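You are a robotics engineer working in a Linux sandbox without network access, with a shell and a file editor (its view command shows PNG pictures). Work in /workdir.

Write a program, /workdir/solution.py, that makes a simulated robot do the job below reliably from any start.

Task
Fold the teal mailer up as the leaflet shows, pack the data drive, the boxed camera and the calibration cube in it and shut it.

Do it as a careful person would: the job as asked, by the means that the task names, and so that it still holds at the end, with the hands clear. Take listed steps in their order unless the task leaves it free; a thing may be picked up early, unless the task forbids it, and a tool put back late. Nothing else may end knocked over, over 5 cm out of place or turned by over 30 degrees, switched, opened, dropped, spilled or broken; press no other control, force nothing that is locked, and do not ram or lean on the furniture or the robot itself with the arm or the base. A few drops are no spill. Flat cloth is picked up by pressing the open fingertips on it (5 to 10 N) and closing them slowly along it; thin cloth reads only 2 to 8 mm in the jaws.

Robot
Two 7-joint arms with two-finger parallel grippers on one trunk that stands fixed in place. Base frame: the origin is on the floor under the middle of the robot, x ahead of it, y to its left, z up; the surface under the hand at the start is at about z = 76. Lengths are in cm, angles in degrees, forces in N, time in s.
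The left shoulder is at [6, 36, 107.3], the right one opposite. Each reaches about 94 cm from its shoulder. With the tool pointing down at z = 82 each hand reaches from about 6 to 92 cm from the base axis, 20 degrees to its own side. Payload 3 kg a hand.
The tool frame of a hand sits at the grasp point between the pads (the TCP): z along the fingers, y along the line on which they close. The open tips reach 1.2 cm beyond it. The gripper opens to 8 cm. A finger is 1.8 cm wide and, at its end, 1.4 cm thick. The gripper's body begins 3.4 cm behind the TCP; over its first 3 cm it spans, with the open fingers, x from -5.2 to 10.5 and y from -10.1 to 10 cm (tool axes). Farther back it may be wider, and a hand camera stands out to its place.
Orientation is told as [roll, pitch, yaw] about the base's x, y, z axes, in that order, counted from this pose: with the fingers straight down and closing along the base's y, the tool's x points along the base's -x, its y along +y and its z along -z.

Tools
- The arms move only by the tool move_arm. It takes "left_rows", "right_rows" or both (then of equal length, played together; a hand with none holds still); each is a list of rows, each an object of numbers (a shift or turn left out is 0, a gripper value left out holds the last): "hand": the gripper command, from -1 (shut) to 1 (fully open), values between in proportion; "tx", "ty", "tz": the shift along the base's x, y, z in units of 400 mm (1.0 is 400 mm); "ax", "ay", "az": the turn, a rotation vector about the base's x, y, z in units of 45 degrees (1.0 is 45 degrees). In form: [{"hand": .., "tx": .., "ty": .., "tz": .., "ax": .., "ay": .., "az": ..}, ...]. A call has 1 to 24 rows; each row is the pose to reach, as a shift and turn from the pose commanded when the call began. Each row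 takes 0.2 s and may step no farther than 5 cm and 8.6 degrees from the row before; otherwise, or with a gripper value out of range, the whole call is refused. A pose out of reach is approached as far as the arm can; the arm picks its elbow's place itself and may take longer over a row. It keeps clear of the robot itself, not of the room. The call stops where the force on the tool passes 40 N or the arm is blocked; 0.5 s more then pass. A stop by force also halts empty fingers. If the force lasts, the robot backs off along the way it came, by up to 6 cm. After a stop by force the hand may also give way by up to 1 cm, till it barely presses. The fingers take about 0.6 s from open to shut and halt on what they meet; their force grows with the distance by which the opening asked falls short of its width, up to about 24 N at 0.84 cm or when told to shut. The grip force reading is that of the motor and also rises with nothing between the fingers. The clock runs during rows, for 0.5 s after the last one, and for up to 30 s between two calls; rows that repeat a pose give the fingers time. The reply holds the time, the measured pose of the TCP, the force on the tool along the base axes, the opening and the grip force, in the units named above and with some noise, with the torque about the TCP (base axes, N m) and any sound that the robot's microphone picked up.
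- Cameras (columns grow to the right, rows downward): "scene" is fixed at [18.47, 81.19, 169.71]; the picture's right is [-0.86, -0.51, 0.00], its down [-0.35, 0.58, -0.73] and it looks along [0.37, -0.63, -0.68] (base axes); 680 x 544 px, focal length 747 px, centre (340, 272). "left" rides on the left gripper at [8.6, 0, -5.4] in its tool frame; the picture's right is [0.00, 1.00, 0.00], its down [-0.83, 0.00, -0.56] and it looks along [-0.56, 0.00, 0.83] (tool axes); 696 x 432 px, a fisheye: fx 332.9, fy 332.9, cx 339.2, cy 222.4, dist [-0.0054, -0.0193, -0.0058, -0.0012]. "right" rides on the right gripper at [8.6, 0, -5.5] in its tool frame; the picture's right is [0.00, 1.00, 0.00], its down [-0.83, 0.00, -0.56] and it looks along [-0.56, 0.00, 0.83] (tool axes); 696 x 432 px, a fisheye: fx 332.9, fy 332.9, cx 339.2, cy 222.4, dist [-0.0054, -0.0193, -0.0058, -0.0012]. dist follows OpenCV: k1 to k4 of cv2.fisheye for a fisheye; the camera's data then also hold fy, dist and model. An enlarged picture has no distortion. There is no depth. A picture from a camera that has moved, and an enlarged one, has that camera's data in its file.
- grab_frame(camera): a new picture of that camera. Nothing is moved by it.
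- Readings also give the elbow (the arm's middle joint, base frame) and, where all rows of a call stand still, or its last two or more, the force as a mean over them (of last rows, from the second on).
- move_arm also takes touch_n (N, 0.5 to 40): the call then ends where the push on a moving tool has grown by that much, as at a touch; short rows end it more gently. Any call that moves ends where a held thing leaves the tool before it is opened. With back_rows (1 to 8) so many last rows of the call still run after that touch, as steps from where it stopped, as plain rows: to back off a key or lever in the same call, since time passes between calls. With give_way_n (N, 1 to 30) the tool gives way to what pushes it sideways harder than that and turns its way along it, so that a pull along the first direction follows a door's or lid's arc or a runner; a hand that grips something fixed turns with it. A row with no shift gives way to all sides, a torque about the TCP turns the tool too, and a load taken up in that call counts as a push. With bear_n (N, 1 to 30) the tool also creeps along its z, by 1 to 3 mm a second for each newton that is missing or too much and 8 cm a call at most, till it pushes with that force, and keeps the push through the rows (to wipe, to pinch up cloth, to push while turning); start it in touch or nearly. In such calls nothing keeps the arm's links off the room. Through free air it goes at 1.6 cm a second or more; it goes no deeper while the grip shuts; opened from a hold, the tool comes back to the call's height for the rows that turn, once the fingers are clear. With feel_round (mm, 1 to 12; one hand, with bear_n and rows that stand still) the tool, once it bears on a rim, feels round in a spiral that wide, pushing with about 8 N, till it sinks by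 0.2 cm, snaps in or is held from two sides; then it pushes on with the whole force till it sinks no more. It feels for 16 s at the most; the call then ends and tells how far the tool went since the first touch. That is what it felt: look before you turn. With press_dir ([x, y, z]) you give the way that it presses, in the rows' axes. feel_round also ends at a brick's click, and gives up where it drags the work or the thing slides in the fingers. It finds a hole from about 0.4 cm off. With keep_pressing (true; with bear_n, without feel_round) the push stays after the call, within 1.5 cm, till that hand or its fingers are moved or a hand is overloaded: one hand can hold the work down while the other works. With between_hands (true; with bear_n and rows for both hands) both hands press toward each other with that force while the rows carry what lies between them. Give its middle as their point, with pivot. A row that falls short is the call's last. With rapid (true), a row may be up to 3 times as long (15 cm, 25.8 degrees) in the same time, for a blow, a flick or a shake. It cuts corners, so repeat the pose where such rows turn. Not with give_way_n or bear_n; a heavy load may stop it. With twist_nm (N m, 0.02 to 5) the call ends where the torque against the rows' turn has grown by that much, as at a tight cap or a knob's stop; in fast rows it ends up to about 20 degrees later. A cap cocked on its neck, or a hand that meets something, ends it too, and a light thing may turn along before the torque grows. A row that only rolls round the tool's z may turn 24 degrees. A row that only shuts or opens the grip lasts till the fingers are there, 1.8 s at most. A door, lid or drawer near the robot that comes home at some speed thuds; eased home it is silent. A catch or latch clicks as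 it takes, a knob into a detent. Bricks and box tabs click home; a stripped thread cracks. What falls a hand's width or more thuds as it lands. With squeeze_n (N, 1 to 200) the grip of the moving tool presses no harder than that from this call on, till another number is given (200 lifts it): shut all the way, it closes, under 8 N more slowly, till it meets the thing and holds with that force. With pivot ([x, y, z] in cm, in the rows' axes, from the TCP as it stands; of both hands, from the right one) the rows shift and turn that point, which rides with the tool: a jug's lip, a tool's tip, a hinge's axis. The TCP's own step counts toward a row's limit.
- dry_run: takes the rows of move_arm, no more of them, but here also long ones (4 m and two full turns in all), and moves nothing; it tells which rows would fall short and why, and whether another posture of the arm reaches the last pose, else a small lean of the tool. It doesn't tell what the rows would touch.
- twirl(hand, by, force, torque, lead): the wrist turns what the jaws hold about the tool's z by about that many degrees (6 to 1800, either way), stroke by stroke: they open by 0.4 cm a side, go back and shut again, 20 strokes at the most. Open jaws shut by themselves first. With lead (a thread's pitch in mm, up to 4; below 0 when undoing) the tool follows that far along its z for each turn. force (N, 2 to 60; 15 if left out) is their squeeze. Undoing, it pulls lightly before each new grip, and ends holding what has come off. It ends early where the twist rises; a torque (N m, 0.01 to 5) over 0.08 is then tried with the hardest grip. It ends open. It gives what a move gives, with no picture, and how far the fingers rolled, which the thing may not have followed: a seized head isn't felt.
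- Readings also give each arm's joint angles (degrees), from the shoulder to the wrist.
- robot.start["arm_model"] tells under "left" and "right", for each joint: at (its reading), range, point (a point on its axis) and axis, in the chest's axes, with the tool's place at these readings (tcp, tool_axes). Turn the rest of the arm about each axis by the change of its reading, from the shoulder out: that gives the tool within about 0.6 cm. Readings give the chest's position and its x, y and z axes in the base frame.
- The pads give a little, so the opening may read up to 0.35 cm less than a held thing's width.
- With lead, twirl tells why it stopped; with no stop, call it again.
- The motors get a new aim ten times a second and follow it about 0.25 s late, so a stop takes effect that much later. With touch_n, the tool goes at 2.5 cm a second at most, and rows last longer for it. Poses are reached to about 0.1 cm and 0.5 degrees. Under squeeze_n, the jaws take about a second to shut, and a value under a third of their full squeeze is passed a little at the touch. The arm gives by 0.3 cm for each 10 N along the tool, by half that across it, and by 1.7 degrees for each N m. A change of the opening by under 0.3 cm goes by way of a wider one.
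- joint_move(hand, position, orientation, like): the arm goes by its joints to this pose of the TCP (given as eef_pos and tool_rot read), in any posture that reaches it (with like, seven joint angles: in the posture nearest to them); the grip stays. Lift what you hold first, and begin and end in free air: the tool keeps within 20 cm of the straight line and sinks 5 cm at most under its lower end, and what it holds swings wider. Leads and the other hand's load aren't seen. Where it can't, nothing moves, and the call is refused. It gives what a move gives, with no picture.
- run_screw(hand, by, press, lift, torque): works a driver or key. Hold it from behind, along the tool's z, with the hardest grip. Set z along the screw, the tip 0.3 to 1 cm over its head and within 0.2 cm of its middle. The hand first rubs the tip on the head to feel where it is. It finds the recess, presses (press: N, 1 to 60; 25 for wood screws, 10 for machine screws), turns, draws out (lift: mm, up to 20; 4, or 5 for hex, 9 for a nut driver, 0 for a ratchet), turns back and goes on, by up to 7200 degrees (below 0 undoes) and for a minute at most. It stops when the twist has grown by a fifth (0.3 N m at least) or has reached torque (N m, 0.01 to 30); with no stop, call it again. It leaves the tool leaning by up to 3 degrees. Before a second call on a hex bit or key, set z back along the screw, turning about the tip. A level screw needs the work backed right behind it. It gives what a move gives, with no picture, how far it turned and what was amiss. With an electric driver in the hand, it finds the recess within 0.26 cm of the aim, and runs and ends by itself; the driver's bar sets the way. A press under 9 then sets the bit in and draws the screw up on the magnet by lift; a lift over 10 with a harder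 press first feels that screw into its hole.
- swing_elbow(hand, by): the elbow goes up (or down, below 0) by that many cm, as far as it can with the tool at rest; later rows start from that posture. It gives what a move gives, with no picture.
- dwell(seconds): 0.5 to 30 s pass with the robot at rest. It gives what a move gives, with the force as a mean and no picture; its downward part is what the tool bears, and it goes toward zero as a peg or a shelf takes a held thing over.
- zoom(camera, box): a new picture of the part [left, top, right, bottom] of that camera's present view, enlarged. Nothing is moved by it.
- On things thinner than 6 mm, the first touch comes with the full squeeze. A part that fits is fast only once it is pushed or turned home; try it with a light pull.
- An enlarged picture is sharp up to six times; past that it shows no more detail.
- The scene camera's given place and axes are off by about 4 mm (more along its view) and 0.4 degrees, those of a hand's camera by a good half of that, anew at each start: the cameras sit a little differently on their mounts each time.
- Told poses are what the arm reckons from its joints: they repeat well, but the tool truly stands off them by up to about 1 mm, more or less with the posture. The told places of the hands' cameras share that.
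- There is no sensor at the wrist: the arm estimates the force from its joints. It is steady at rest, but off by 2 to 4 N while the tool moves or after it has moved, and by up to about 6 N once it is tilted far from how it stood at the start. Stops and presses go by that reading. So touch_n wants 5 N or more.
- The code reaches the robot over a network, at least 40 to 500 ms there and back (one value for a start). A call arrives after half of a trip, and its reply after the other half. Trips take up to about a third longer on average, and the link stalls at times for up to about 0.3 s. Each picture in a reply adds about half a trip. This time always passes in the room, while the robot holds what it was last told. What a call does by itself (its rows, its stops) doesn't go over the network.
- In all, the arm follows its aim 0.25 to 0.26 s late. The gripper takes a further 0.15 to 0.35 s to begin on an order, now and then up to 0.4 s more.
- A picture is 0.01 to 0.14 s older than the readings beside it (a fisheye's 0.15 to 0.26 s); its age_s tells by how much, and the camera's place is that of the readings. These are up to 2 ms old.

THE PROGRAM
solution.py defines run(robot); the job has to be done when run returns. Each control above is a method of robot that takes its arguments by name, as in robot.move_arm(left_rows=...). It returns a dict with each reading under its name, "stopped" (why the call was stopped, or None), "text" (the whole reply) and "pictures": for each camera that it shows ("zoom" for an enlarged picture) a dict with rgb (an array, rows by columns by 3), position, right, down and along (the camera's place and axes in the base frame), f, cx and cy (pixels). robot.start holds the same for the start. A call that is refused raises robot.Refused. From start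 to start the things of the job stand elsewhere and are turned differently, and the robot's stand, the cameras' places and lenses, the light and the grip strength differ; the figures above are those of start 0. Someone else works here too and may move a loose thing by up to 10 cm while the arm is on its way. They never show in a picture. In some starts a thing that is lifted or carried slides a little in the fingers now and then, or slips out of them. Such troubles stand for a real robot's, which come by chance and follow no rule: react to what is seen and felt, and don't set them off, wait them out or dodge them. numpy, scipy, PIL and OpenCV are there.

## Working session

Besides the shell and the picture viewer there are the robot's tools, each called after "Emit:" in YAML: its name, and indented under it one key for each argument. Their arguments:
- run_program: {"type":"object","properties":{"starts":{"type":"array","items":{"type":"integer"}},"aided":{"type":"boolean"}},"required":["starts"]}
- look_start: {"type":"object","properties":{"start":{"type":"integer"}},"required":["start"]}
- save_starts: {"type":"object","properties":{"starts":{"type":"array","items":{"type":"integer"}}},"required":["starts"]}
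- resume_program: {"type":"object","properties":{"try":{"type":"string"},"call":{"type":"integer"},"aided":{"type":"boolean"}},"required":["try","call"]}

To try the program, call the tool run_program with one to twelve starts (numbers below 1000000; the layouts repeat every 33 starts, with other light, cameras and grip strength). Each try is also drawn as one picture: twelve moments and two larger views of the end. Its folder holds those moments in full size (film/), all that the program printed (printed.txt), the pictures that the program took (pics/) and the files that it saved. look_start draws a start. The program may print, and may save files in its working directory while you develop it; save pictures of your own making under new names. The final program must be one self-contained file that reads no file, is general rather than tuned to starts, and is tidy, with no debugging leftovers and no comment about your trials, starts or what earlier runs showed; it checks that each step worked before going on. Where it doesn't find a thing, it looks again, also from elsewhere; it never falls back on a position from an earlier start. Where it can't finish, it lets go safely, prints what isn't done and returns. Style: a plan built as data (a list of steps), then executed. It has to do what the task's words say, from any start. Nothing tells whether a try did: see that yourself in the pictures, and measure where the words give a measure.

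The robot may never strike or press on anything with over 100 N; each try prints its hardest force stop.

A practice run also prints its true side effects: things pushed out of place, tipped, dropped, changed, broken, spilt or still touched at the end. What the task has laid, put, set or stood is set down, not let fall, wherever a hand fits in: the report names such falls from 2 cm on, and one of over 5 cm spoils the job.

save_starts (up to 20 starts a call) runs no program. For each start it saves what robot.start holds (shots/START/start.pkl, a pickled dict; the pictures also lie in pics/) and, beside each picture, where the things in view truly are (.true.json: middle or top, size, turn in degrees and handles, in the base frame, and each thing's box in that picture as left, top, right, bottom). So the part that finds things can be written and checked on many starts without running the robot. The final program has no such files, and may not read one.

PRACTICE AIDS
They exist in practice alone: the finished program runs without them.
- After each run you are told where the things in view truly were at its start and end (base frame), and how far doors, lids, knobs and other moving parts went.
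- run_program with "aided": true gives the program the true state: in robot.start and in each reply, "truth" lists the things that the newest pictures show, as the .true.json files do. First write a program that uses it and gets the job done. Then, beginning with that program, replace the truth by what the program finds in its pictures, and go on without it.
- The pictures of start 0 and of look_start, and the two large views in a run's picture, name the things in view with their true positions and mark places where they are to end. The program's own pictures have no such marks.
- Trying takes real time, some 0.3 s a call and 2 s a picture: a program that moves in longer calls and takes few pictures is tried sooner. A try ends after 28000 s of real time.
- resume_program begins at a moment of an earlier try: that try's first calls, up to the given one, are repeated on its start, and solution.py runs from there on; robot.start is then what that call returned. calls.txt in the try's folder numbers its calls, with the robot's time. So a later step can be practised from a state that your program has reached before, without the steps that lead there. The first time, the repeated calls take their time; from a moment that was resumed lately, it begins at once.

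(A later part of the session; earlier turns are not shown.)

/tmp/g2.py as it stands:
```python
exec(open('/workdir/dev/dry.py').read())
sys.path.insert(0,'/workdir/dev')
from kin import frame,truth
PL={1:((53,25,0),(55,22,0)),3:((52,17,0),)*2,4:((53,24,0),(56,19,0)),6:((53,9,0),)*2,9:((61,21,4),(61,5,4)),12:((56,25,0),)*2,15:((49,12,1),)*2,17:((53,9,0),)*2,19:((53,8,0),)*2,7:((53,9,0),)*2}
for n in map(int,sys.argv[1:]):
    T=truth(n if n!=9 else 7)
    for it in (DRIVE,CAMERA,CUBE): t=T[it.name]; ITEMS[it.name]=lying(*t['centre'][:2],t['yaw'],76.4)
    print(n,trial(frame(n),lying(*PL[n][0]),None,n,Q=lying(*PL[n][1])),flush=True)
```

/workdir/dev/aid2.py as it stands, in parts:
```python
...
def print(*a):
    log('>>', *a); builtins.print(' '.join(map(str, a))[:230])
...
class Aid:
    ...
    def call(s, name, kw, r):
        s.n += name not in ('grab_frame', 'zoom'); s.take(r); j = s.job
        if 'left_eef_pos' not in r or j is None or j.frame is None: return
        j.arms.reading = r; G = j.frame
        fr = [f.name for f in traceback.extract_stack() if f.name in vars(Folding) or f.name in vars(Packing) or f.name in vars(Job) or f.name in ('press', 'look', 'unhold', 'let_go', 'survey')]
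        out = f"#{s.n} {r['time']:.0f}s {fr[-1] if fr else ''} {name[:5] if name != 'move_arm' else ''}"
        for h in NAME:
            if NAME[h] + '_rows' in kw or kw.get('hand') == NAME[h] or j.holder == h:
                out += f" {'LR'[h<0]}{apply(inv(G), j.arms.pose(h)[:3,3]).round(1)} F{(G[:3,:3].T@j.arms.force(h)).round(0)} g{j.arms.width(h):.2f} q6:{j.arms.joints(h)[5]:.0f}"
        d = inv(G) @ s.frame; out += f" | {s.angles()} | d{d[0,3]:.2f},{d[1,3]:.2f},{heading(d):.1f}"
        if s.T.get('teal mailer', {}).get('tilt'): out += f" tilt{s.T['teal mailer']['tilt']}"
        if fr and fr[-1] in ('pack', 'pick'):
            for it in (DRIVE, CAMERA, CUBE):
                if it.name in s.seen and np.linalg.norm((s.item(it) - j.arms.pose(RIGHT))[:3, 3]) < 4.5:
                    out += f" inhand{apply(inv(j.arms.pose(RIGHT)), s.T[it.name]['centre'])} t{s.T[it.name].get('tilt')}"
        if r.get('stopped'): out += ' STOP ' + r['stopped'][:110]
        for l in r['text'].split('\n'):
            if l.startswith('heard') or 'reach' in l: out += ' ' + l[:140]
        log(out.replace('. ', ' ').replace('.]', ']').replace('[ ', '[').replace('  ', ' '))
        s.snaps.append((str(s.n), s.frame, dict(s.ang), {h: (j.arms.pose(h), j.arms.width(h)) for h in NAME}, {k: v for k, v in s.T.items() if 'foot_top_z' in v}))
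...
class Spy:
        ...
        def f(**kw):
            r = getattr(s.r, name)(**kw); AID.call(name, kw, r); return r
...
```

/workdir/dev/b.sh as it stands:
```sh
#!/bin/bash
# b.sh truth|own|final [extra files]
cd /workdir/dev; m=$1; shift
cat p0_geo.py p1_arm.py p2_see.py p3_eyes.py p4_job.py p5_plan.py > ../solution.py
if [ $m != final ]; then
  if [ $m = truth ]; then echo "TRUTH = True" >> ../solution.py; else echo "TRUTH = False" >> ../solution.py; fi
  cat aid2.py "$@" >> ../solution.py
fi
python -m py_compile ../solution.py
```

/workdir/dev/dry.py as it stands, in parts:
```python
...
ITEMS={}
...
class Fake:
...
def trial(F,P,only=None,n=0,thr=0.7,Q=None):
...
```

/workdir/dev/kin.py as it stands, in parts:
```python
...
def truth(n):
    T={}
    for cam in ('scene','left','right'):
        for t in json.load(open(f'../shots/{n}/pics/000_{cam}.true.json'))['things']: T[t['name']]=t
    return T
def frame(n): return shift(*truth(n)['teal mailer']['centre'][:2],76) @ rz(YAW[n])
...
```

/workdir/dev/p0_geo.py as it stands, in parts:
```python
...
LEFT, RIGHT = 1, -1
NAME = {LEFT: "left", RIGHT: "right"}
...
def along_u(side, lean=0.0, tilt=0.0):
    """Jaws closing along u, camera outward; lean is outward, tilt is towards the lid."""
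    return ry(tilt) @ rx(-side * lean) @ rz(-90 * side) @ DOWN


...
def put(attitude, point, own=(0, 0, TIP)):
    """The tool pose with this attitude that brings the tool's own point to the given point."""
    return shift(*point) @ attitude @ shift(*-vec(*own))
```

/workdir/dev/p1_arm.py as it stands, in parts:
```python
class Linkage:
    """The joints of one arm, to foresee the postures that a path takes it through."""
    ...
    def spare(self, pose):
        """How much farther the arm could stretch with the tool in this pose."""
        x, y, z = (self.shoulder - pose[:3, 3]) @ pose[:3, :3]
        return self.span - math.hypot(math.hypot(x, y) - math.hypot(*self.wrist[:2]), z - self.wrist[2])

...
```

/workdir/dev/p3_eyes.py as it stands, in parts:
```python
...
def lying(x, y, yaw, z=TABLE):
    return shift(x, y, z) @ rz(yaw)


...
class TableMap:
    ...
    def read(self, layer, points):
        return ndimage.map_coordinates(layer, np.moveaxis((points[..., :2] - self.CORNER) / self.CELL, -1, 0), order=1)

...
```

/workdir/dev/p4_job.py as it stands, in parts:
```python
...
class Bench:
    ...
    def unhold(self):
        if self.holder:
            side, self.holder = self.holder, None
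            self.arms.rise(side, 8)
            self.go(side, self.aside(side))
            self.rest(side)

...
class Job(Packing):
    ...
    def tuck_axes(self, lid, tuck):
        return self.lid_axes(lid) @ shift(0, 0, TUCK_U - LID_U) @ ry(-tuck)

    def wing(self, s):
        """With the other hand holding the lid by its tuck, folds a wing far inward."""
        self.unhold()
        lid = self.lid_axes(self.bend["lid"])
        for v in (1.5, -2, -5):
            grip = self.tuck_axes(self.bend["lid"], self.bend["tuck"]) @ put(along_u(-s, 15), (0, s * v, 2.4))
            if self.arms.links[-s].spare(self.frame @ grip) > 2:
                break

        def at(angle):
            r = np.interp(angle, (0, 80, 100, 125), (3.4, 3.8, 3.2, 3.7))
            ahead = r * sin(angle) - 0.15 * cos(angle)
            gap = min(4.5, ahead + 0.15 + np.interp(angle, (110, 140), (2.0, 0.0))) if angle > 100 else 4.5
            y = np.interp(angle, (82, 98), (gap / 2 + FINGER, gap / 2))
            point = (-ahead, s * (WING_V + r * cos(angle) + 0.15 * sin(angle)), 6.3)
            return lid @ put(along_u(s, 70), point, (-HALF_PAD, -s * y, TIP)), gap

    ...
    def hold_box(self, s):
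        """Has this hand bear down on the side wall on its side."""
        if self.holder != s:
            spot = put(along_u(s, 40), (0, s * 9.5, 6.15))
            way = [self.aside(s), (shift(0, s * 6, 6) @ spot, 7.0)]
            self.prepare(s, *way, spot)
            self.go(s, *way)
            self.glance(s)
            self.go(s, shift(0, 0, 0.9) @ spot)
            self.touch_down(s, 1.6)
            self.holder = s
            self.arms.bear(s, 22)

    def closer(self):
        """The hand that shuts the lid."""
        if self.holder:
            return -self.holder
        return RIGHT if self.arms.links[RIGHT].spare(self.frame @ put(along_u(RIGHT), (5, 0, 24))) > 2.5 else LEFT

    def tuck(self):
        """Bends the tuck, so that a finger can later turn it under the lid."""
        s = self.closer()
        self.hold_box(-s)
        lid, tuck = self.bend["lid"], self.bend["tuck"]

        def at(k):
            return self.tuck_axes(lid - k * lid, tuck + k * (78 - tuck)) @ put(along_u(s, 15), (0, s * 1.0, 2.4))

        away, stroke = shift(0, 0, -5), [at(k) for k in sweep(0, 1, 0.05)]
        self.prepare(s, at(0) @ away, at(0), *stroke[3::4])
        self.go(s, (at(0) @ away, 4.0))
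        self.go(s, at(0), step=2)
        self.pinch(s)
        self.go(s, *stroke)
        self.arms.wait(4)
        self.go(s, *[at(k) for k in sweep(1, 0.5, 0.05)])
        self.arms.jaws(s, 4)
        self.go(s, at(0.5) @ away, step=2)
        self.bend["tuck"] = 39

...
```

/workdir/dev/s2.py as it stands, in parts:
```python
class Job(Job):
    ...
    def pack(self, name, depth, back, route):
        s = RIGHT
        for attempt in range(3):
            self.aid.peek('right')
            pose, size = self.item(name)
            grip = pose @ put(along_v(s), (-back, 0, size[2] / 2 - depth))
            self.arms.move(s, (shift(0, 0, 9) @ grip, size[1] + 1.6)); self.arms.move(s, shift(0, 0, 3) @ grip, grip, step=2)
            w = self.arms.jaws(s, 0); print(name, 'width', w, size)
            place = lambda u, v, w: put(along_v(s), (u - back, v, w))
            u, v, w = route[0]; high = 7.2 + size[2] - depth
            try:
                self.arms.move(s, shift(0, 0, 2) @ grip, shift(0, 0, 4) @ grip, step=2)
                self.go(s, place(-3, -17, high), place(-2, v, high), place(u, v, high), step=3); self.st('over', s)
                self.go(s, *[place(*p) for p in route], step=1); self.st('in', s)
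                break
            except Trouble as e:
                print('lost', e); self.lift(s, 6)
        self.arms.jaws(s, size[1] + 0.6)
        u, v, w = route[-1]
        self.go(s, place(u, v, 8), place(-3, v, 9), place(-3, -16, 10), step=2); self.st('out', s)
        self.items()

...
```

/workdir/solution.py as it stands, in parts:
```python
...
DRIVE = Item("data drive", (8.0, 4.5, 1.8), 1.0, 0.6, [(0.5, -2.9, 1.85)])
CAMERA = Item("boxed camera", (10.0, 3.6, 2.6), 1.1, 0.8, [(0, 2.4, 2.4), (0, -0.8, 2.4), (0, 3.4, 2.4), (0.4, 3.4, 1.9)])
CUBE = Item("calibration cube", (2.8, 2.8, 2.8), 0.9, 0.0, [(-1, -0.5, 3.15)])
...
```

```bash
cd /workdir/dev; sed -i "s/s.n += name not in ('grab_frame', 'zoom');/s.n += 1;/" aid2.py; cat > /tmp/g4.py <<'E'
exec(open('/tmp/g2.py').read().split('for n in map')[0])
import traceback
n=int(sys.argv[1]); fn=sys.argv[2]; h=int(sys.argv[3])
old=Fake.move_arm; oldb=Linkage.best_start
def mv(s,**k):
    q0=s.q[h].copy(); r=old(s,**k)
    if any(f.name==fn for f in traceback.extract_stack()) and NAME[h]+'_rows' in k: print(len(k[NAME[h]+'_rows']),q0.round(),s.q[h].round(),s.w[h],s.T[h][:3,3])
    return r
def bs(s,*a):
    r=oldb(s,*a)
    if any(f.name==fn for f in traceback.extract_stack()): print('plan',r)
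    return r
Fake.move_arm=mv; Linkage.best_start=bs
T=truth(n)
for it in (DRIVE,CAMERA,CUBE): t=T[it.name]; ITEMS[it.name]=lying(*t['centre'][:2],t['yaw'],76.4)
print(n,trial(frame(n),lying(*PL[n][0]),None,n,Q=lying(*PL[n][1])),flush=True)
E
export OMP_NUM_THREADS=1 OPENBLAS_NUM_THREADS=1; python /tmp/g4.py 7 ear -1 | head -24 > /tmp/a.txt & python /tmp/g4.py 17 pack -1 | tail -16; wait; cat /tmp/a.txt
```

```text
6 [ 15.  52.  36.  95. -39.  46.  69.] [ 11.  41.  42. 103. -35.  50.  69.] [0.  0.  0.1 0.  0.6 0. ] [49.2 12.4 87.2]
5 [ 11.  41.  42. 103. -35.  50.  69.] [-12.  12.  61. 120. -12.  55.  56.] [0.  0.  0.1 0.  0.6 0. ] [ 44.2   5.  101.2]
14 [-35.  13.  72. 104.  -7.  67. -51.] [-56. -21.  65. 128.  22.  63.  -3.] [0.  0.  0.  0.  0.6 0. ] [ 54.1 -24.  106.6]
4 [-56. -21.  65. 128.  22.  63.  -3.] [-46.  29.  62. 104. -28.  65.  -6.] [7.7 0.  0.  0.  0.6 0. ] [ 67.8 -27.5 102.5]
plan (np.float64(0.000306492868856056), array([-46.1,  28.9,  62.3, 103.9, -28.3,  64.6,  -6.1]))
6 [-46.  29.  62. 104. -28.  65.  -6.] [-39.  40.  51. 109. -40.  51.   1.] [7.7 0.  0.  0.  0.6 0. ] [ 67.8 -27.5  88.5]
2 [-39.  40.  51. 109. -40.  51.   1.] [-35.  45.  46. 108. -45.  47.   3.] [7.7 0.  0.  0.  0.6 0. ] [ 67.8 -27.5  82.7]
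7 [-35.  45.  46. 108. -45.  47.   3.] [-34.  47.  45. 107. -46.  45.   4.] [7.7 0.  0.  0.  0.6 0. ] [ 67.8 -27.5  80.9]
1 [-34.  47.  45. 107. -46.  45.   4.] [-34.  47.  45. 107. -46.  45.   4.] [7.7 0.  0.  0.  0.6 0. ] [ 67.8 -27.5  80.9]
2 [-34.  47.  45. 107. -46.  45.   4.] [-36.  44.  48. 108. -43.  48.   2.] [7.7 0.  0.  0.  0.6 0. ] [ 67.8 -27.5  84.6]
17 [-36.  44.  48. 108. -43.  48.   2.] [  3.  43.  46. 105. -40.  50.  68.] [7.7 0.  0.  0.  0.6 0. ] [52.   8.5 86.2]
6 [  3.  43.  46. 105. -40.  50.  68.] [  6.  49.  42. 103. -44.  46.  70.] [7.7 0.  0.  0.  0.6 0. ] [52.   8.5 80.3]
1 [  6.  49.  42. 103. -44.  46.  70.] [  6.  49.  42. 103. -44.  46.  70.] [7.7 0.  0.  0.  0.6 0. ] [52.   8.5 80.3]
5 [  6.  49.  42. 103. -44.  46.  70.] [  2.  40.  48. 108. -39.  49.  69.] [7.7 0.  0.  0.  0.6 0. ] [50.   8.5 87.2]
4 [  2.  40.  48. 108. -39.  49.  69.] [-18.  17.  68. 119. -19.  56.  60.] [7.7 0.  0.  0.  0.6 0. ] [ 45.    5.  101.2]
17  pkr:miss7.7
2 [-11.  37.  35. 128. -36.  21. -39.] [-14.  35.  38. 129. -34.  23. -40.] [0.  0.  0.1 0.  0.  0. ] [53.  -9.4 79.6]
2 [-14.  35.  38. 129. -34.  23. -40.] [-22.  27.  47. 131. -26.  29. -45.] [0.  0.  0.1 0.  0.  0. ] [53.  -9.4 85.6]
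5 [-22.  27.  47. 131. -26.  29. -45.] [-84.   2. 104. 140.  12.  41. -79.] [18.6  0.   0.1  0.   0.2  0. ] [ 51.  -18.2  99.2]
8 [-84.   2. 104. 140.  12.  41. -79.] [-81. -14. 107. 103.  22.  70. -70.] [18.6  0.   0.1  0.   0.5  0. ] [ 56.   -2.5 113.8]
plan (np.float64(0.0001901300004176115), array([-71.9,  51.2, 109.2, 115.3, -42.2,  81.9, -41. ]))
plan (np.float64(0.07165618907273494), array([-39.1,  53.5,  99.7, 100.5, -49. ,  84.2, -25.1]))
11 [-39.  53. 100. 100. -49.  84. -25.] [-48.  76.  80. 119. -69.  60. -42.] [18.6  0.   0.1  0.   0.5  0. ] [56.2 -8.1 86.9]
24 [-48.  76.  80. 119. -69.  60. -42.] [ -19.   70.   68.  112. -101.   64.   97.] [18.6  0.   0.1  0.   0.5  0. ] [54.1  4.5 79.8]
10 [ -19.   70.   68.  112. -101.   64.   97.] [ -13.   72.   68.  105. -101.   65.   96.] [18.6  0.   0.1  0.   0.5  0. ] [55.8  8.  79.8]
23 [ -13.   72.   68.  105. -101.   65.   96.] [-68.  80. 102. 133. -70.  83. -24.] [18.6  0.   0.1  0.   0.5  0. ] [ 51.  -18.2  99.2]
plan (np.float64(0.012047973350111041), array([-39.1,  53.5,  99.7, 100.5, -49. ,  84.2, -25.1]))
18 [-39.  53. 100. 100. -49.  84. -25.] [-51.  53.  73. 141. -69.  35.  74.] [0. 0. 0. 0. 0. 0.] [45.3 -8.1 85.3]
24 [-51.  53.  73. 141. -69.  35.  74.] [-30.  64.  60. 121. -73.  35.  75.] [0. 0. 0. 0. 0. 0.] [51.6 -1.2 78.3]
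10 [-30.  64.  60. 121. -73.  35.  75.] [-26.  64.  60. 119. -75.  35.  80.] [0. 0. 0. 0. 0. 0.] [49.8  2.3 78.3]
22 [-26.  64.  60. 119. -75.  35.  80.] [-71.  67. 100. 134. -62.  72. -28.] [0. 0. 0. 0. 0. 0.] [ 51.  -18.2  99.2]
plan (np.float64(0.00020675329555088572), array([-39. ,  54.1, 100. , 100.4, -49.6,  84.6, -24.8]))
7 [-39.  54. 100. 100. -50.  85. -25.] [-54.  64.  84. 128. -69.  63. -21.] [0. 0. 0. 0. 0. 0.] [ 53.  -11.4  90.4]
2 [-54.  64.  84. 128. -69.  63. -21.] [-54.  64.  84. 128. -69.  63. -21.] [0. 0. 0. 0. 0. 0.] [ 53.  -11.4  90.4]
4 [-54.  64.  84. 128. -69.  63. -21.] [-43.  70.  68. 123. -81.  54. -17.] [0. 0. 0. 0. 0. 0.] [53.  -9.4 78.4]
5 [-43.  70.  68. 123. -81.  54. -17.] [-43.  71.  67. 123. -82.  53. -16.] [0. 0. 0. 0. 0. 0.] [53.  -9.4 77.6]
3 [-43.  71.  67. 123. -82.  53. -16.] [-43.  71.  67. 123. -82.  53. -16.] [0. 0. 0. 0. 0. 0.] [53.  -9.4 77.6]
plan (np.float64(0.0007213786154359783), array([-73.9,  47. , 108.8, 115.7, -38.5,  79.3, -43.5]))
plan (np.float64(0.00036190194591456394), array([-67.6,  60.2, 111. , 114.3, -49.6,  88. , -36.1]))
7  ebRr:miss18.6
```

```bash
cd /workdir/dev; python - <<'E'
s=open('p4_job.py').read()
s=s.replace('''        for v in (1.5, -2, -5):
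            grip = self.tuck_axes(self.bend["lid"], self.bend["tuck"]) @ put(along_u(-s, 15), (0, s * v, 2.4))
            if self.arms.links[-s].spare(self.frame @ grip) > 2:
                break
''','''        grip = self.tuck_axes(self.bend["lid"], self.bend["tuck"]) @ self.tuck_grip(-s)
''')
s=s.replace('''    def wing(self, s):''','''    def tuck_grip(self, side):
        """The pose, in the tuck's axes, that pinches it as near to its middle as the arm reaches."""
        tuck = self.frame @ self.tuck_axes(self.bend["lid"], self.bend["tuck"])
        for lean, v in ((15, 0), (15, 2.5), (20, 4), (27, 5)):
            grip = put(along_u(side, lean), (0, side * v, 2.4))
            if self.arms.links[side].spare(tuck @ grip) > 2.5:
                break
        return grip

    def wing(self, s):''')
s=s.replace('''    def closer(self):
        """The hand that shuts the lid."""
        if self.holder:
            return -self.holder
        return RIGHT if self.arms.links[RIGHT].spare(self.frame @ put(along_u(RIGHT), (5, 0, 24))) > 2.5 else LEFT

''','')
s=s.replace('''        s = self.closer()
        self.hold_box(-s)
        lid, tuck = self.bend["lid"], self.bend["tuck"]
''','''        s = RIGHT
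        self.hold_box(-s)
        lid, tuck, grip = self.bend["lid"], self.bend["tuck"], self.tuck_grip(s)
''').replace("tuck + k * (78 - tuck)) @ put(along_u(s, 15), (0, s * 1.0, 2.4))","tuck + k * (78 - tuck)) @ grip")
s=s.replace("        s = self.closer()\n","        s = RIGHT if self.arms.links[RIGHT].spare(self.frame @ put(along_u(RIGHT), (5, 0, 24))) > 1.5 else LEFT\n")
s=s.replace('''        if self.holder != s:
            spot = put(along_u(s, 40)''','''        if self.holder != s:
            self.unhold()
            spot = put(along_u(s, 40)''')
open('p4_job.py','w').write(s)
E
export OMP_NUM_THREADS=1 OPENBLAS_NUM_THREADS=1; python /tmp/g2.py 1 4 > /tmp/a.txt 2>&1 & python /tmp/g2.py 12 3; wait; cat /tmp/a.txt; ./b.sh truth
```

```text
12  tipr:,sp0.4
3  tipr:arm0.8 pdr:miss1.7
1 
4 
```

Emit:
run_program:
  starts: [2]
  aided: true

```text
start 2: the program ran to its end; ended at 505 s after 220 calls; force stops 0; side effects: none; picture: runs/060_start2/film.png
truly, at the start (base frame, cm): teal mailer middle [60.1, 10.6, 76.1], turned -85.0 degrees; data drive middle [62.5, -24.7, 77.3], turned -128.0 degrees; teal mailer inside top [60.5, 10.6, 76.3], turned -85.0 degrees; boxed camera middle [68.7, -28.9, 77.7], turned -121.0 degrees; calibration cube middle [56.7, -20.8, 77.8], turned -112.0 degrees; teal mailer front wall middle [51.6, 9.8, 76.1], turned to 0.0 degrees (shut 90.0, open 0.0); teal mailer left outer wall middle [59.0, 22.8, 76.1], turned to -0.0 degrees (shut 90.0, open 0.0); teal mailer left front ear middle [50.7, 21.3, 76.1], turned to -0.0 degrees (shut 90.0, open 0.0); teal mailer left wall top middle [58.8, 26.0, 76.1], turned to 0.0 degrees (shut 90.0, open 0.0); teal mailer back wall middle [68.6, 11.3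, 76.1], turned to -0.0 degrees (shut 90.0, open 0.0); post tray middle [62.5, -24.7, 76.6], turned -124.0 degrees; teal mailer left back ear middle [67.5, 22.7, 76.1], turned to 0.0 degrees (shut 90.0, open 0.0); teal mailer left inner wall middle [58.5, 29.2, 76.1], turned to 0.0 degrees (shut 90.0, open 0.0); teal mailer right front ear middle [52.7, -1.6, 76.1], turned to -0.0 degrees (shut 90.0, open 0.0); teal mailer right outer wall middle [61.1, -1.6, 76.1], turned to -0.0 degrees (shut 90.0, open 0.0); teal mailer right back ear middle [69.4, -0.2, 76.1], turned to 0.0 degrees (shut 90.0, open 0.0)
truly, at the end (base frame, cm): teal mailer middle [54.1, 11.0, 76.1], turned -90.0 degrees; data drive middle [62.5, -24.7, 77.3], turned -128.0 degrees; teal mailer inside top [54.5, 11.0, 76.3], turned -90.0 degrees; boxed camera middle [68.7, -28.9, 77.7], turned -121.0 degrees; calibration cube middle [56.7, -20.8, 77.8], turned -112.0 degrees; teal mailer tuck flap middle [61.0, 11.0, 95.4], turned to 0.8 degrees (shut 90.0, open 0.0); teal mailer left lid wing middle [60.5, 21.4, 87.5], turned to 0.9 degrees (shut 90.0, open 0.0); teal mailer right lid wing middle [60.5, 0.7, 87.5], turned to 0.0 degrees (shut 90.0, open 0.0); teal mailer lid middle [60.5, 11.0, 87.4], turned to 0.5 degrees (shut 90.0, open 0.0); teal mailer left wall top middle [54.1, 20.1, 82.0], turned to 85.7 degrees (shut 90.0, open 0.0); teal mailer right wall top middle [54.1, 2.0, 82.0], turned to 85.8 degrees (shut 90.0, open 0.0); teal mailer left back ear middle [57.5, 20.0, 79.1], turned to 89.5 degrees (shut 90.0, open 0.0); teal mailer right back ear middle [57.5, 2.0, 79.1], turned to 89.5 degrees (shut 90.0, open 0.0); teal mailer left inner wall middle [54.1, 19.7, 79.2], turned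 to 93.6 degrees (shut 90.0, open 0.0); teal mailer left outer wall middle [54.1, 20.4, 79.1], turned to 89.5 degrees (shut 90.0, open 0.0); teal mailer right inner wall middle [54.1, 2.4, 79.2], turned to 93.5 degrees (shut 90.0, open 0.0)
truly, parts that move: teal mailer front wall turns from 90 (shut) to 0 (open) degrees: 0 at the start, 0 to 142.4 on the way, 88.4 at the end; teal mailer left outer wall turns from 90 (shut) to 0 (open) degrees: -0 at the start, -0 to 90.6 on the way, 89.5 at the end; teal mailer left front ear turns from 90 (shut) to 0 (open) degrees: -0 at the start, -12.7 to 161.2 on the way, 89.5 at the end; teal mailer left wall top turns from 90 (shut) to 0 (open) degrees: 0 at the start, -0.4 to 86.6 on the way, 85.7 at the end; teal mailer back wall turns from 90 (shut) to 0 (open) degrees: -0 at the start, -0 to 148.4 on the way, 85.9 at the end; teal mailer left back ear turns from 90 (shut) to 0 (open) degrees: 0 at the start, -13.8 to 158 on the way, 89.5 at the end; teal mailer left inner wall turns from 90 (shut) to 0 (open) degrees: 0 at the start, 0 to 109.1 on the way, 93.6 at the end; teal mailer right front ear turns from 90 (shut) to 0 (open) degrees: -0 at the start, -12.7 to 161 on the way, 89.5 at the end
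fold the right side wall over and lock it: stopped in row 23 (right hand): the held thing left the tool; the commanded pose is now the measured one
fold the right side wall over and lock it: an arm did not get where it was sent
Not done: fold the right side wall over and lock it; set the box handy for packing; pack the data drive; pack the boxed camera; pack the calibration cube; fold the left wing in; fold the right wing in; bend the tuck; shut the lid
```

```bash
cd /workdir/runs/060_start2; grep -e '^----' log.txt | cut -c1-150 | sed 's/||.*//'; grep -n -A70 "===== fold the left side" log.txt | sed 's/[LR][fb]e[=?][0-9]* //g' | cut -c1-210 | grep -v look
```

```text
---- True at [60.08 10.55] 4.9 err 0.06,-0.05,-0.0 true  
---- True at [53.8  10.95] 0.6 err 0.00,0.00,0.0 true F?50 B?28 
---- True at [54.44 11.04] -0.6 err -0.00,0.00,-0.0 true F=84 B=27 
---- True at [53.85 11.11] 1.0 err 0.00,0.00,-0.0 true F=83 B=88 Rbe=-14 
---- True at [53.84 10.99] 0.2 err 0.00,0.00,-0.0 true F=81 B=78 Lbe=-14 Rbe?152 
---- True at [53.96 10.96] 0.5 err -0.00,0.00,-0.0 true F=80 B=78 Lbe=-14 Rfe?160 Rbe?89 
---- True at [53.95 11.01] 1.0 err -0.00,0.00,-0.0 true F=81 B=76 Lbe?158 Rfe=94 Rbe=89 
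---- True at [54.04 11.04] 0.5 err 0.00,-0.00,-0.0 true F=79 B=76 Lfe?161 Lbe?93 Rfe=94 Rbe=89 
---- True at [54.04 11.04] 0.5 err 0.00,-0.00,-0.0 true F=79 B=89 Lfe?161 Lbe?93 Rfe=94 Rbe=89 
---- True at [54.1 10.9] 0.0 err 0.00,0.00,0.0 true F?88 B?86 Lfe=90 Lbe=90 Lo=90 Lt=86 Li=93 Rfe=94 Rbe=88 Ro?6 
---- False at [54.1 11. ] 0.0 err 0.00,0.00,0.0 true F?88 B?86 Lfe?90 Lbe=90 Lo=90 Lt=86 Li=94 Rfe?90 Rbe=90 Ro?90 Rt=86 Ri=94 
126:===== fold the left side wall over and lock it
127-#132 332s unhold R[-0.1 -18.5  2.8] F[-1 1 -0] g8.01 q6:53 | F=79 B=89 | d0.00,-0.00,-0.0
128-#133 333s unhold R[-0.1 -18.5  8.8] F[-2 1 -0] g8.01 q6:57 | F=79 B=89 | d0.00,-0.00,-0.0
129-#134 335s unhold R[-2 -27.2 23.3] F[-0 2 0] g8.01 q6:68 | F=79 B?89 | d-0.00,-0.00,-0.0
130-#135 338s unhold R[ 3 -11.5 37.9] F[-2 1 0] g8.01 q6:82 | F=79 B=89 | d-0.01,-0.02,0.2
131-#138 342s side_wall L[-2 27.2 23.2] F[0 0 -2] g7.95 q6:87 R[-5.8 -6.6 13.5] F[-1 2 -0] g3.99 q6:56 | F=79 B=89 | d0.01,0.02,-0.2
132-#139 344s side_wall R[-5.8 -6.6 13.5] F[-1 3 -0] g3.99 q6:56 | F=79 B=89 | d0.01,0.02,-0.2
133-#141 345s side_wall R[-5.8 -6.6 4.5] F[-1 2 0] g3.99 q6:49 | F=79 B=89 | d0.01,0.02,-0.2
134-#142 347s side_wall R[-5.8 -6.6 4.6] F[-1 1 1] g0.27 q6:49 | F=89 B=86 | d0.01,-0.08,-0.2
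135-#143 348s side_wall joint L[-2 27.3 23.2] F[0 -0 -1] g7.95 q6:72 | F=89 B=85 | d0.01,-0.08,-0.2
136-#144 352s side_wall L[0 28.4 15.1] F[-1 2 -1] g5.16 q6:50 | F=89 B=84 | d0.01,-0.08,-0.2
137-#145 353s side_wall R[-5.8 -8.3 5.3] F[-2 2 2] g0.27 q6:31 | F=88 B=84 Ro=19 | d-0.05,-0.72,0.3 tilt20
138-#146 355s side_wall L[0.1 23.6 9.1] F[1 2 -0] g5.16 q6:34 | F=89 B=84 Ro=19 | d-0.05,-0.72,0.3 tilt20
139-#147 359s side_wall L[0.1 20.2 9 ] F[1 3 0] g5.13 q6:32 R[-5.8 -6.7 4.6] F[-1 1 1] g0.27 q6:49 | F=88 B?84 Lo=45 Lt=10 Li=9 Ro=6 | d0.01,-0.18,-0.4
140-#148 361s side_wall L[0.1 13.5 11.4] F[0 1 -1] g5.16 q6:40 | F=88 B?84 Lo=84 Lt=7 Li=6 Ro=6 | d0.01,-0.18,-0.4
141-#149 365s side_wall L[-0.2 7.3 7.3] F[1 2 1] g5.16 q6:38 | F=88 B=84 Lo=91 Lt=83 Li=10 Ro=6 | d0.01,-0.12,-0.5
142-#150 371s side_wall L[-0.1 8.9 3.8] F[-2 -1 -4] g1.02 q6:36 | F=88 B=86 Lo=90 Lt=70 Li=109 Ro=6 | d-0.04,0.08,0.3 tilt1
143-#151 372s latch L[-0.1 9  3.9] F[-1 1 -5] g0.90 q6:36 | F=88 B=86 Lo=90 Lt=71 Li=109 Ro=6 | d0.06,-0.02,0.3 tilt1
144-#152 374s latch L[-0.1 9  3.9] F[-1 1 -5] g0.93 q6:36 | F=88 B=86 Lo=90 Lt=71 Li=109 Ro=6 | d0.06,0.08,0.3 tilt1
145-#153 376s latch L[-0  8.9 3.2] F[0 -0 5] g0.96 q6:35 | F=88 B=86 Lo=90 Lt=81 Li=99 Ro=6 | d0.04,-0.07,-0.1 heard: click, click
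146-#154 378s latch L[-0  8.9 2.8] F[-5 3 20] g0.96 q6:35 | F=88 B=86 Lo=90 Lt=87 Li=94 Ro=6 | d0.01,-0.07,-0.3
147-#155 380s side_wall L[-0  8.9 2.9] F[-0 1 -0] g2.97 q6:35 | F=88 B=86 Lo=90 Lt=86 Li=93 Ro=6 | d0.01,-0.07,-0.3
148-#156 381s side_wall L[-0.1 9  4.1] F[1 0 -1] g2.97 q6:36 | F=88 B=86 Lo=90 Lt=86 Li=93 Ro=6 | d0.01,-0.07,-0.3
149-#157 382s side_wall L[-0  8.9 8.1] F[0 -1 -2] g2.97 q6:38 | F=88 B?86 Lo=90 Lt=86 Li=93 Ro=6 | d0.04,-0.07,-0.1
150-#158 383s side_wall R[-5.7 -6.6 4.6] F[-1 1 -2] g3.96 q6:49 | F=88 B?86 Lo=90 Lt=86 Li=93 Ro=6 | d0.01,-0.08,-0.4
151-#159 384s side_wall R[-5.8 -6.6 6.5] F[0 3 -1] g3.96 q6:50 | F=88 B?86 Lo=90 Lt=86 Li=93 Ro=6 | d0.01,-0.08,-0.4
152-#160 385s side_wall R[-5.8 -6.7 12.6] F[-2 2 1] g3.96 q6:55 | F=88 B=86 Lo=90 Lt=86 Li=93 Ro?6 | d0.02,-0.07,-0.3
153-#161 389s side_wall L[-2 27.2 23.2] F[-0 1 -2] g2.97 q6:69 R[-2 -27.2 23.2] F[-1 1 0] g3.96 q6:67 | F?88 B?86 Lo=90 Lt=86 Li=93 Ro=6 | d0.01,-0.07,-0.4
155----- True at [54.1 10.9] 0.0 err 0.00,0.00,0.0 true F?88 B?86 Lo=90 Lt=86 Li=93 Ro?6 || est F=88 B=86 Lo=90 Lt=86 Li=93 Ro=6 []
156-===== fold the right side wall over and lock it
157-#165 395s side_wall L[-5.7 6.6 13.5] F[3 2 -1] g3.99 q6:48 R[-2.1 -27.2 23.3] F[-2 2 1] g7.98 q6:67 | F=88 B=86 Lo=90 Lt=86 Li=93 Ro?6 | d-0.04,0.06,0.4
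158-#166 396s side_wall L[-5.7 6.5 13.5] F[2 1 -2] g3.99 q6:47 | F=88 B=86 Lo=90 Lt=86 Li=93 Ro?6 | d-0.04,0.06,0.4
159-#168 398s side_wall L[-5.7 6.5 4.5] F[-0 2 -1] g3.99 q6:40 | F=88 B=86 Lo=90 Lt=86 Li=93 Ro?6 | d-0.04,0.06,0.4
160-#169 399s side_wall L[-5.7 6.5 4.5] F[0 1 -1] g0.27 q6:40 | F=88 B=86 Lo=90 Lt=86 Li=94 Ro?6 | d0.04,-0.01,0.1
161-#170 402s side_wall R[-0.1 -28.4 15.2] F[-2 2 -0] g5.16 q6:40 | F=88 B=86 Lo=90 Lt=86 Li=94 Ro?6 | d-0.06,0.02,0.1
162-#171 404s side_wall L[-5.7 8.2 5.2] F[0 1 -1] g0.27 q6:29 | F=88 B=86 Lo=90 Lt=86 Li=94 Ro?6 | d0.00,0.70,0.0 tilt20
163-#172 406s side_wall R[ 0.1 -23.6  9.2] F[-2 0 -0] g5.16 q6:24 | F=88 B=86 Lo=90 Lt=86 Li=94 Ro=6 | d0.00,0.60,0.0 tilt20
164-#173 410s side_wall L[-5.7 6.6 4.5] F[1 3 -2] g0.27 q6:39 R[ 0.1 -20.2  9 ] F[-0 1 0] g5.16 q6:29 | F=89 B?86 Lo=90 Lt=86 Li=94 Ro=47 Rt=8 Ri=8 | d0.05,0.11,0.3
165-#174 412s side_wall R[ 0.1 -13.5 11.5] F[0 0 -1] g5.16 q6:48 | F=88 B?86 Lo=90 Lt=86 Li=94 Ro=84 Rt=7 Ri=6 | d0.05,0.11,0.3
166-#175 416s side_wall R[-0.1 -7.2 7.4] F[-1 -0 2] g5.16 q6:50 | F=88 B?86 Lo=90 Lt=86 Li=94 Ro=90 Rt=82 Ri=10 | d0.02,0.09,0.7
167-#176 424s side_wall R[-0.1 -9  4.1] F[-0 2 -0] g2.43 q6:46 | F=88 B?86 Lo=90 Lt=86 Li=94 Ro=90 Rt=78 Ri=101 | d0.00,0.00,0.0 tilt1 STOP stopped in row 23 (right hand): the held thing left the tool; the comm
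168->> fold the right side wall over and lock it: stopped in row 23 (right hand): the held thing left the tool; the commanded pose is now the measured one
169-#177 425s let_go L[-5.7 6.6 4.5] F[-1 1 0] g1.77 q6:39 | F=88 B?86 Lo=90 Lt=86 Li=94 Ro=90 Rt=79 Ri=100 | d-0.05,0.04,0.3 STOP stopped in row 1 (right hand): the held thing left the tool; the commanded pose
170-#178 426s let_go L[-6  7.9 11.5] F[2 1 0] g1.77 q6:44 | F=88 B?86 Lo=90 Lt=86 Li=94 Ro=90 Rt=80 Ri=100 | d-0.05,0.07,0.2
171-#179 428s let_go L[-5.9 7.9 30 ] F[2 0 -2] g1.77 q6:67 | F=88 B=86 Lo?90 Lt?86 Li=94 Ro=90 Rt=80 Ri=100 | d-0.04,0.08,0.1 heard: click, click
172-#180 429s let_go R[-0.1 -9  4 ] F[-0 1 -0] g2.46 q6:46 | F=88 B=86 Lo?90 Lt=86 Li=94 Ro=90 Rt=80 Ri=99 | d-0.04,0.11,0.1
173-#181 431s let_go R[-0.7 -9 11 ] F[0 2 -0] g2.46 q6:51 | F=88 B=86 Lo?90 Lt=86 Li?94 Ro=90 Rt=80 Ri=99 | d-0.04,0.11,0.1
174-#182 433s let_go R[-0.7 -9 30 ] F[0 2 -1] g2.46 q6:67 | F?88 B?86 Lo?90 Lt=86 Li?94 Ro=90 Rt=80 Ri=99 | d0.00,0.10,0.0
176-#186 441s side_wall L[-5.8 6.6 13.4] F[0 3 -2] g3.96 q6:50 R[-2 -27.2 23.2] F[-1 3 2] g7.98 q6:68 | F=88 B=86 Lo=90 Lt=86 Li=94 Ro?90 Rt=80 Ri?99 | d-0.06,-0.01,0.1
177-#187 442s side_wall L[-5.8 6.6 13.4] F[0 3 -2] g3.96 q6:50 | F=88 B=86 Lo=90 Lt=86 Li=94 Ro?90 Rt=80 Ri?99 | d-0.06,-0.01,0.1
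178-#189 444s side_wall L[-5.9 6.6 4.5] F[-1 1 -0] g3.96 q6:43 | F=88 B=86 Lo=90 Lt=86 Li=94 Ro?90 Rt?80 Ri=99 | d-0.06,-0.01,0.1
179-#190 446s side_wall L[-5.8 6.6 4.4] F[-1 2 -1] g0.27 q6:43 | F=88 B=86 Lo=90 Lt=86 Li=94 Ro?90 Rt?80 Ri=99 | d-0.06,-0.01,0.1
180-#191 449s side_wall R[-0 -28.3 15.1] F[-2 2 2] g5.16 q6:42 | F=88 B=86 Lo=90 Lt=86 Li=94 Ro?90 Rt?80 Ri=99 | d-0.14,-0.01,-0.1
181-#192 450s side_wall L[-5.8 8.3 5.2] F[0 1 -2] g0.27 q6:32 | F=88 B=86 Lo=90 Lt=86 Li=94 Ro?90 Rt?80 Ri=99 | d-0.10,0.60,0.0 tilt20
182-#193 452s side_wall R[ 0.1 -23.6  9.1] F[-2 2 0] g5.16 q6:26 | F=88 B=86 Lo=90 Lt=86 Li=94 Ro=90 Rt?80 Ri?99 | d-0.10,0.60,0.0 tilt20
183-#194 456s side_wall L[-5.8 6.6 4.5] F[1 1 -2] g0.27 q6:42 R[ 0.1 -20.2  8.9] F[-0 1 -1] g5.16 q6:30 | F=88 B?86 Lo=90 Lt=86 Li=94 Ro=90 Rt=80 Ri=99 | d-0.05,-0.06,0.3
184-#195 459s side_wall R[ 0.1 -13.4 11.4] F[-1 1 0] g5.16 q6:51 | F=88 B?86 Lo=90 Lt=86 Li=94 Ro=90 Rt=80 Ri=99 | d-0.05,0.01,0.3
185-#196 463s side_wall R[-0.1 -7.4 7.4] F[-1 0 1] g5.16 q6:51 | F=88 B?86 Lo=90 Lt=86 Li=94 Ro=90 Rt=80 Ri=99 | d-0.05,0.01,0.3
186-#197 468s side_wall R[-0.1 -9.1 3.9] F[2 1 -4] g0.99 q6:48 | F=88 B?86 Lo=90 Lt=86 Li=94 Ro=90 Rt=81 Ri=98 | d0.00,-0.10,0.0 tilt1
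187-#198 470s latch R[-0.1 -9.1 3.9] F[1 1 -4] g0.93 q6:48 | F=88 B?86 Lo=90 Lt=86 Li=94 Ro=90 Rt=82 Ri=98 | d0.00,-0.10,0.0 tilt1
188-#199 471s latch R[-0.1 -9.1 3.9] F[-0 1 -4] g0.96 q6:48 | F=88 B?86 Lo=90 Lt=86 Li=94 Ro=90 Rt=82 Ri=98 | d0.00,-0.10,0.0 tilt1
189-#200 473s latch R[-0 -9  3.2] F[-0 -0 6] g0.96 q6:48 | F=88 B?86 Lo=90 Lt=86 Li=94 Ro=90 Rt=82 Ri=98 | d-0.05,0.01,0.3
190-#201 476s latch R[0 -9  2.9] F[-3 -4 20] g0.96 q6:48 | F=88 B?86 Lo=90 Lt=86 Li=94 Ro=90 Rt=83 Ri=97 | d-0.02,0.02,0.5
191-#202 478s latch R[0 -9 3] F[0 1 1] g1.95 q6:47 | F=88 B?86 Lo=90 Lt=86 Li=94 Ro=90 Rt=84 Ri=96 | d-0.05,0.01,0.3
192-#203 479s latch R[-0.2 -9  3.2] F[0 1 1] g1.95 q6:47 | F=88 B?86 Lo=90 Lt=86 Li=94 Ro=90 Rt=84 Ri=96 | d-0.05,-0.02,0.4
193-#204 480s latch R[-0.2 -9  3.1] F[0 -1 -0] g0.93 q6:47 | F=88 B?86 Lo=90 Lt=86 Li=94 Ro=90 Rt=85 Ri=96 | d-0.05,0.01,0.3
194-#205 482s latch R[-0.2 -9  3.1] F[1 -1 -1] g0.96 q6:47 | F=88 B?86 Lo=90 Lt=86 Li=94 Ro=90 Rt=84 Ri=96 | d-0.05,0.01,0.3
195-#206 484s latch R[-0.1 -9  2.9] F[-4 -6 18] g0.96 q6:46 | F=88 B?86 Lo=90 Lt=86 Li=94 Ro=90 Rt=85 Ri=95 | d-0.05,0.01,0.3
196-#207 486s latch R[-0.1 -9  2.9] F[-4 -7 18] g0.99 q6:46 | F=88 B?86 Lo=90 Lt=86 Li=94 Ro=90 Rt=85 Ri=95 | d-0.05,0.04,0.3
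```

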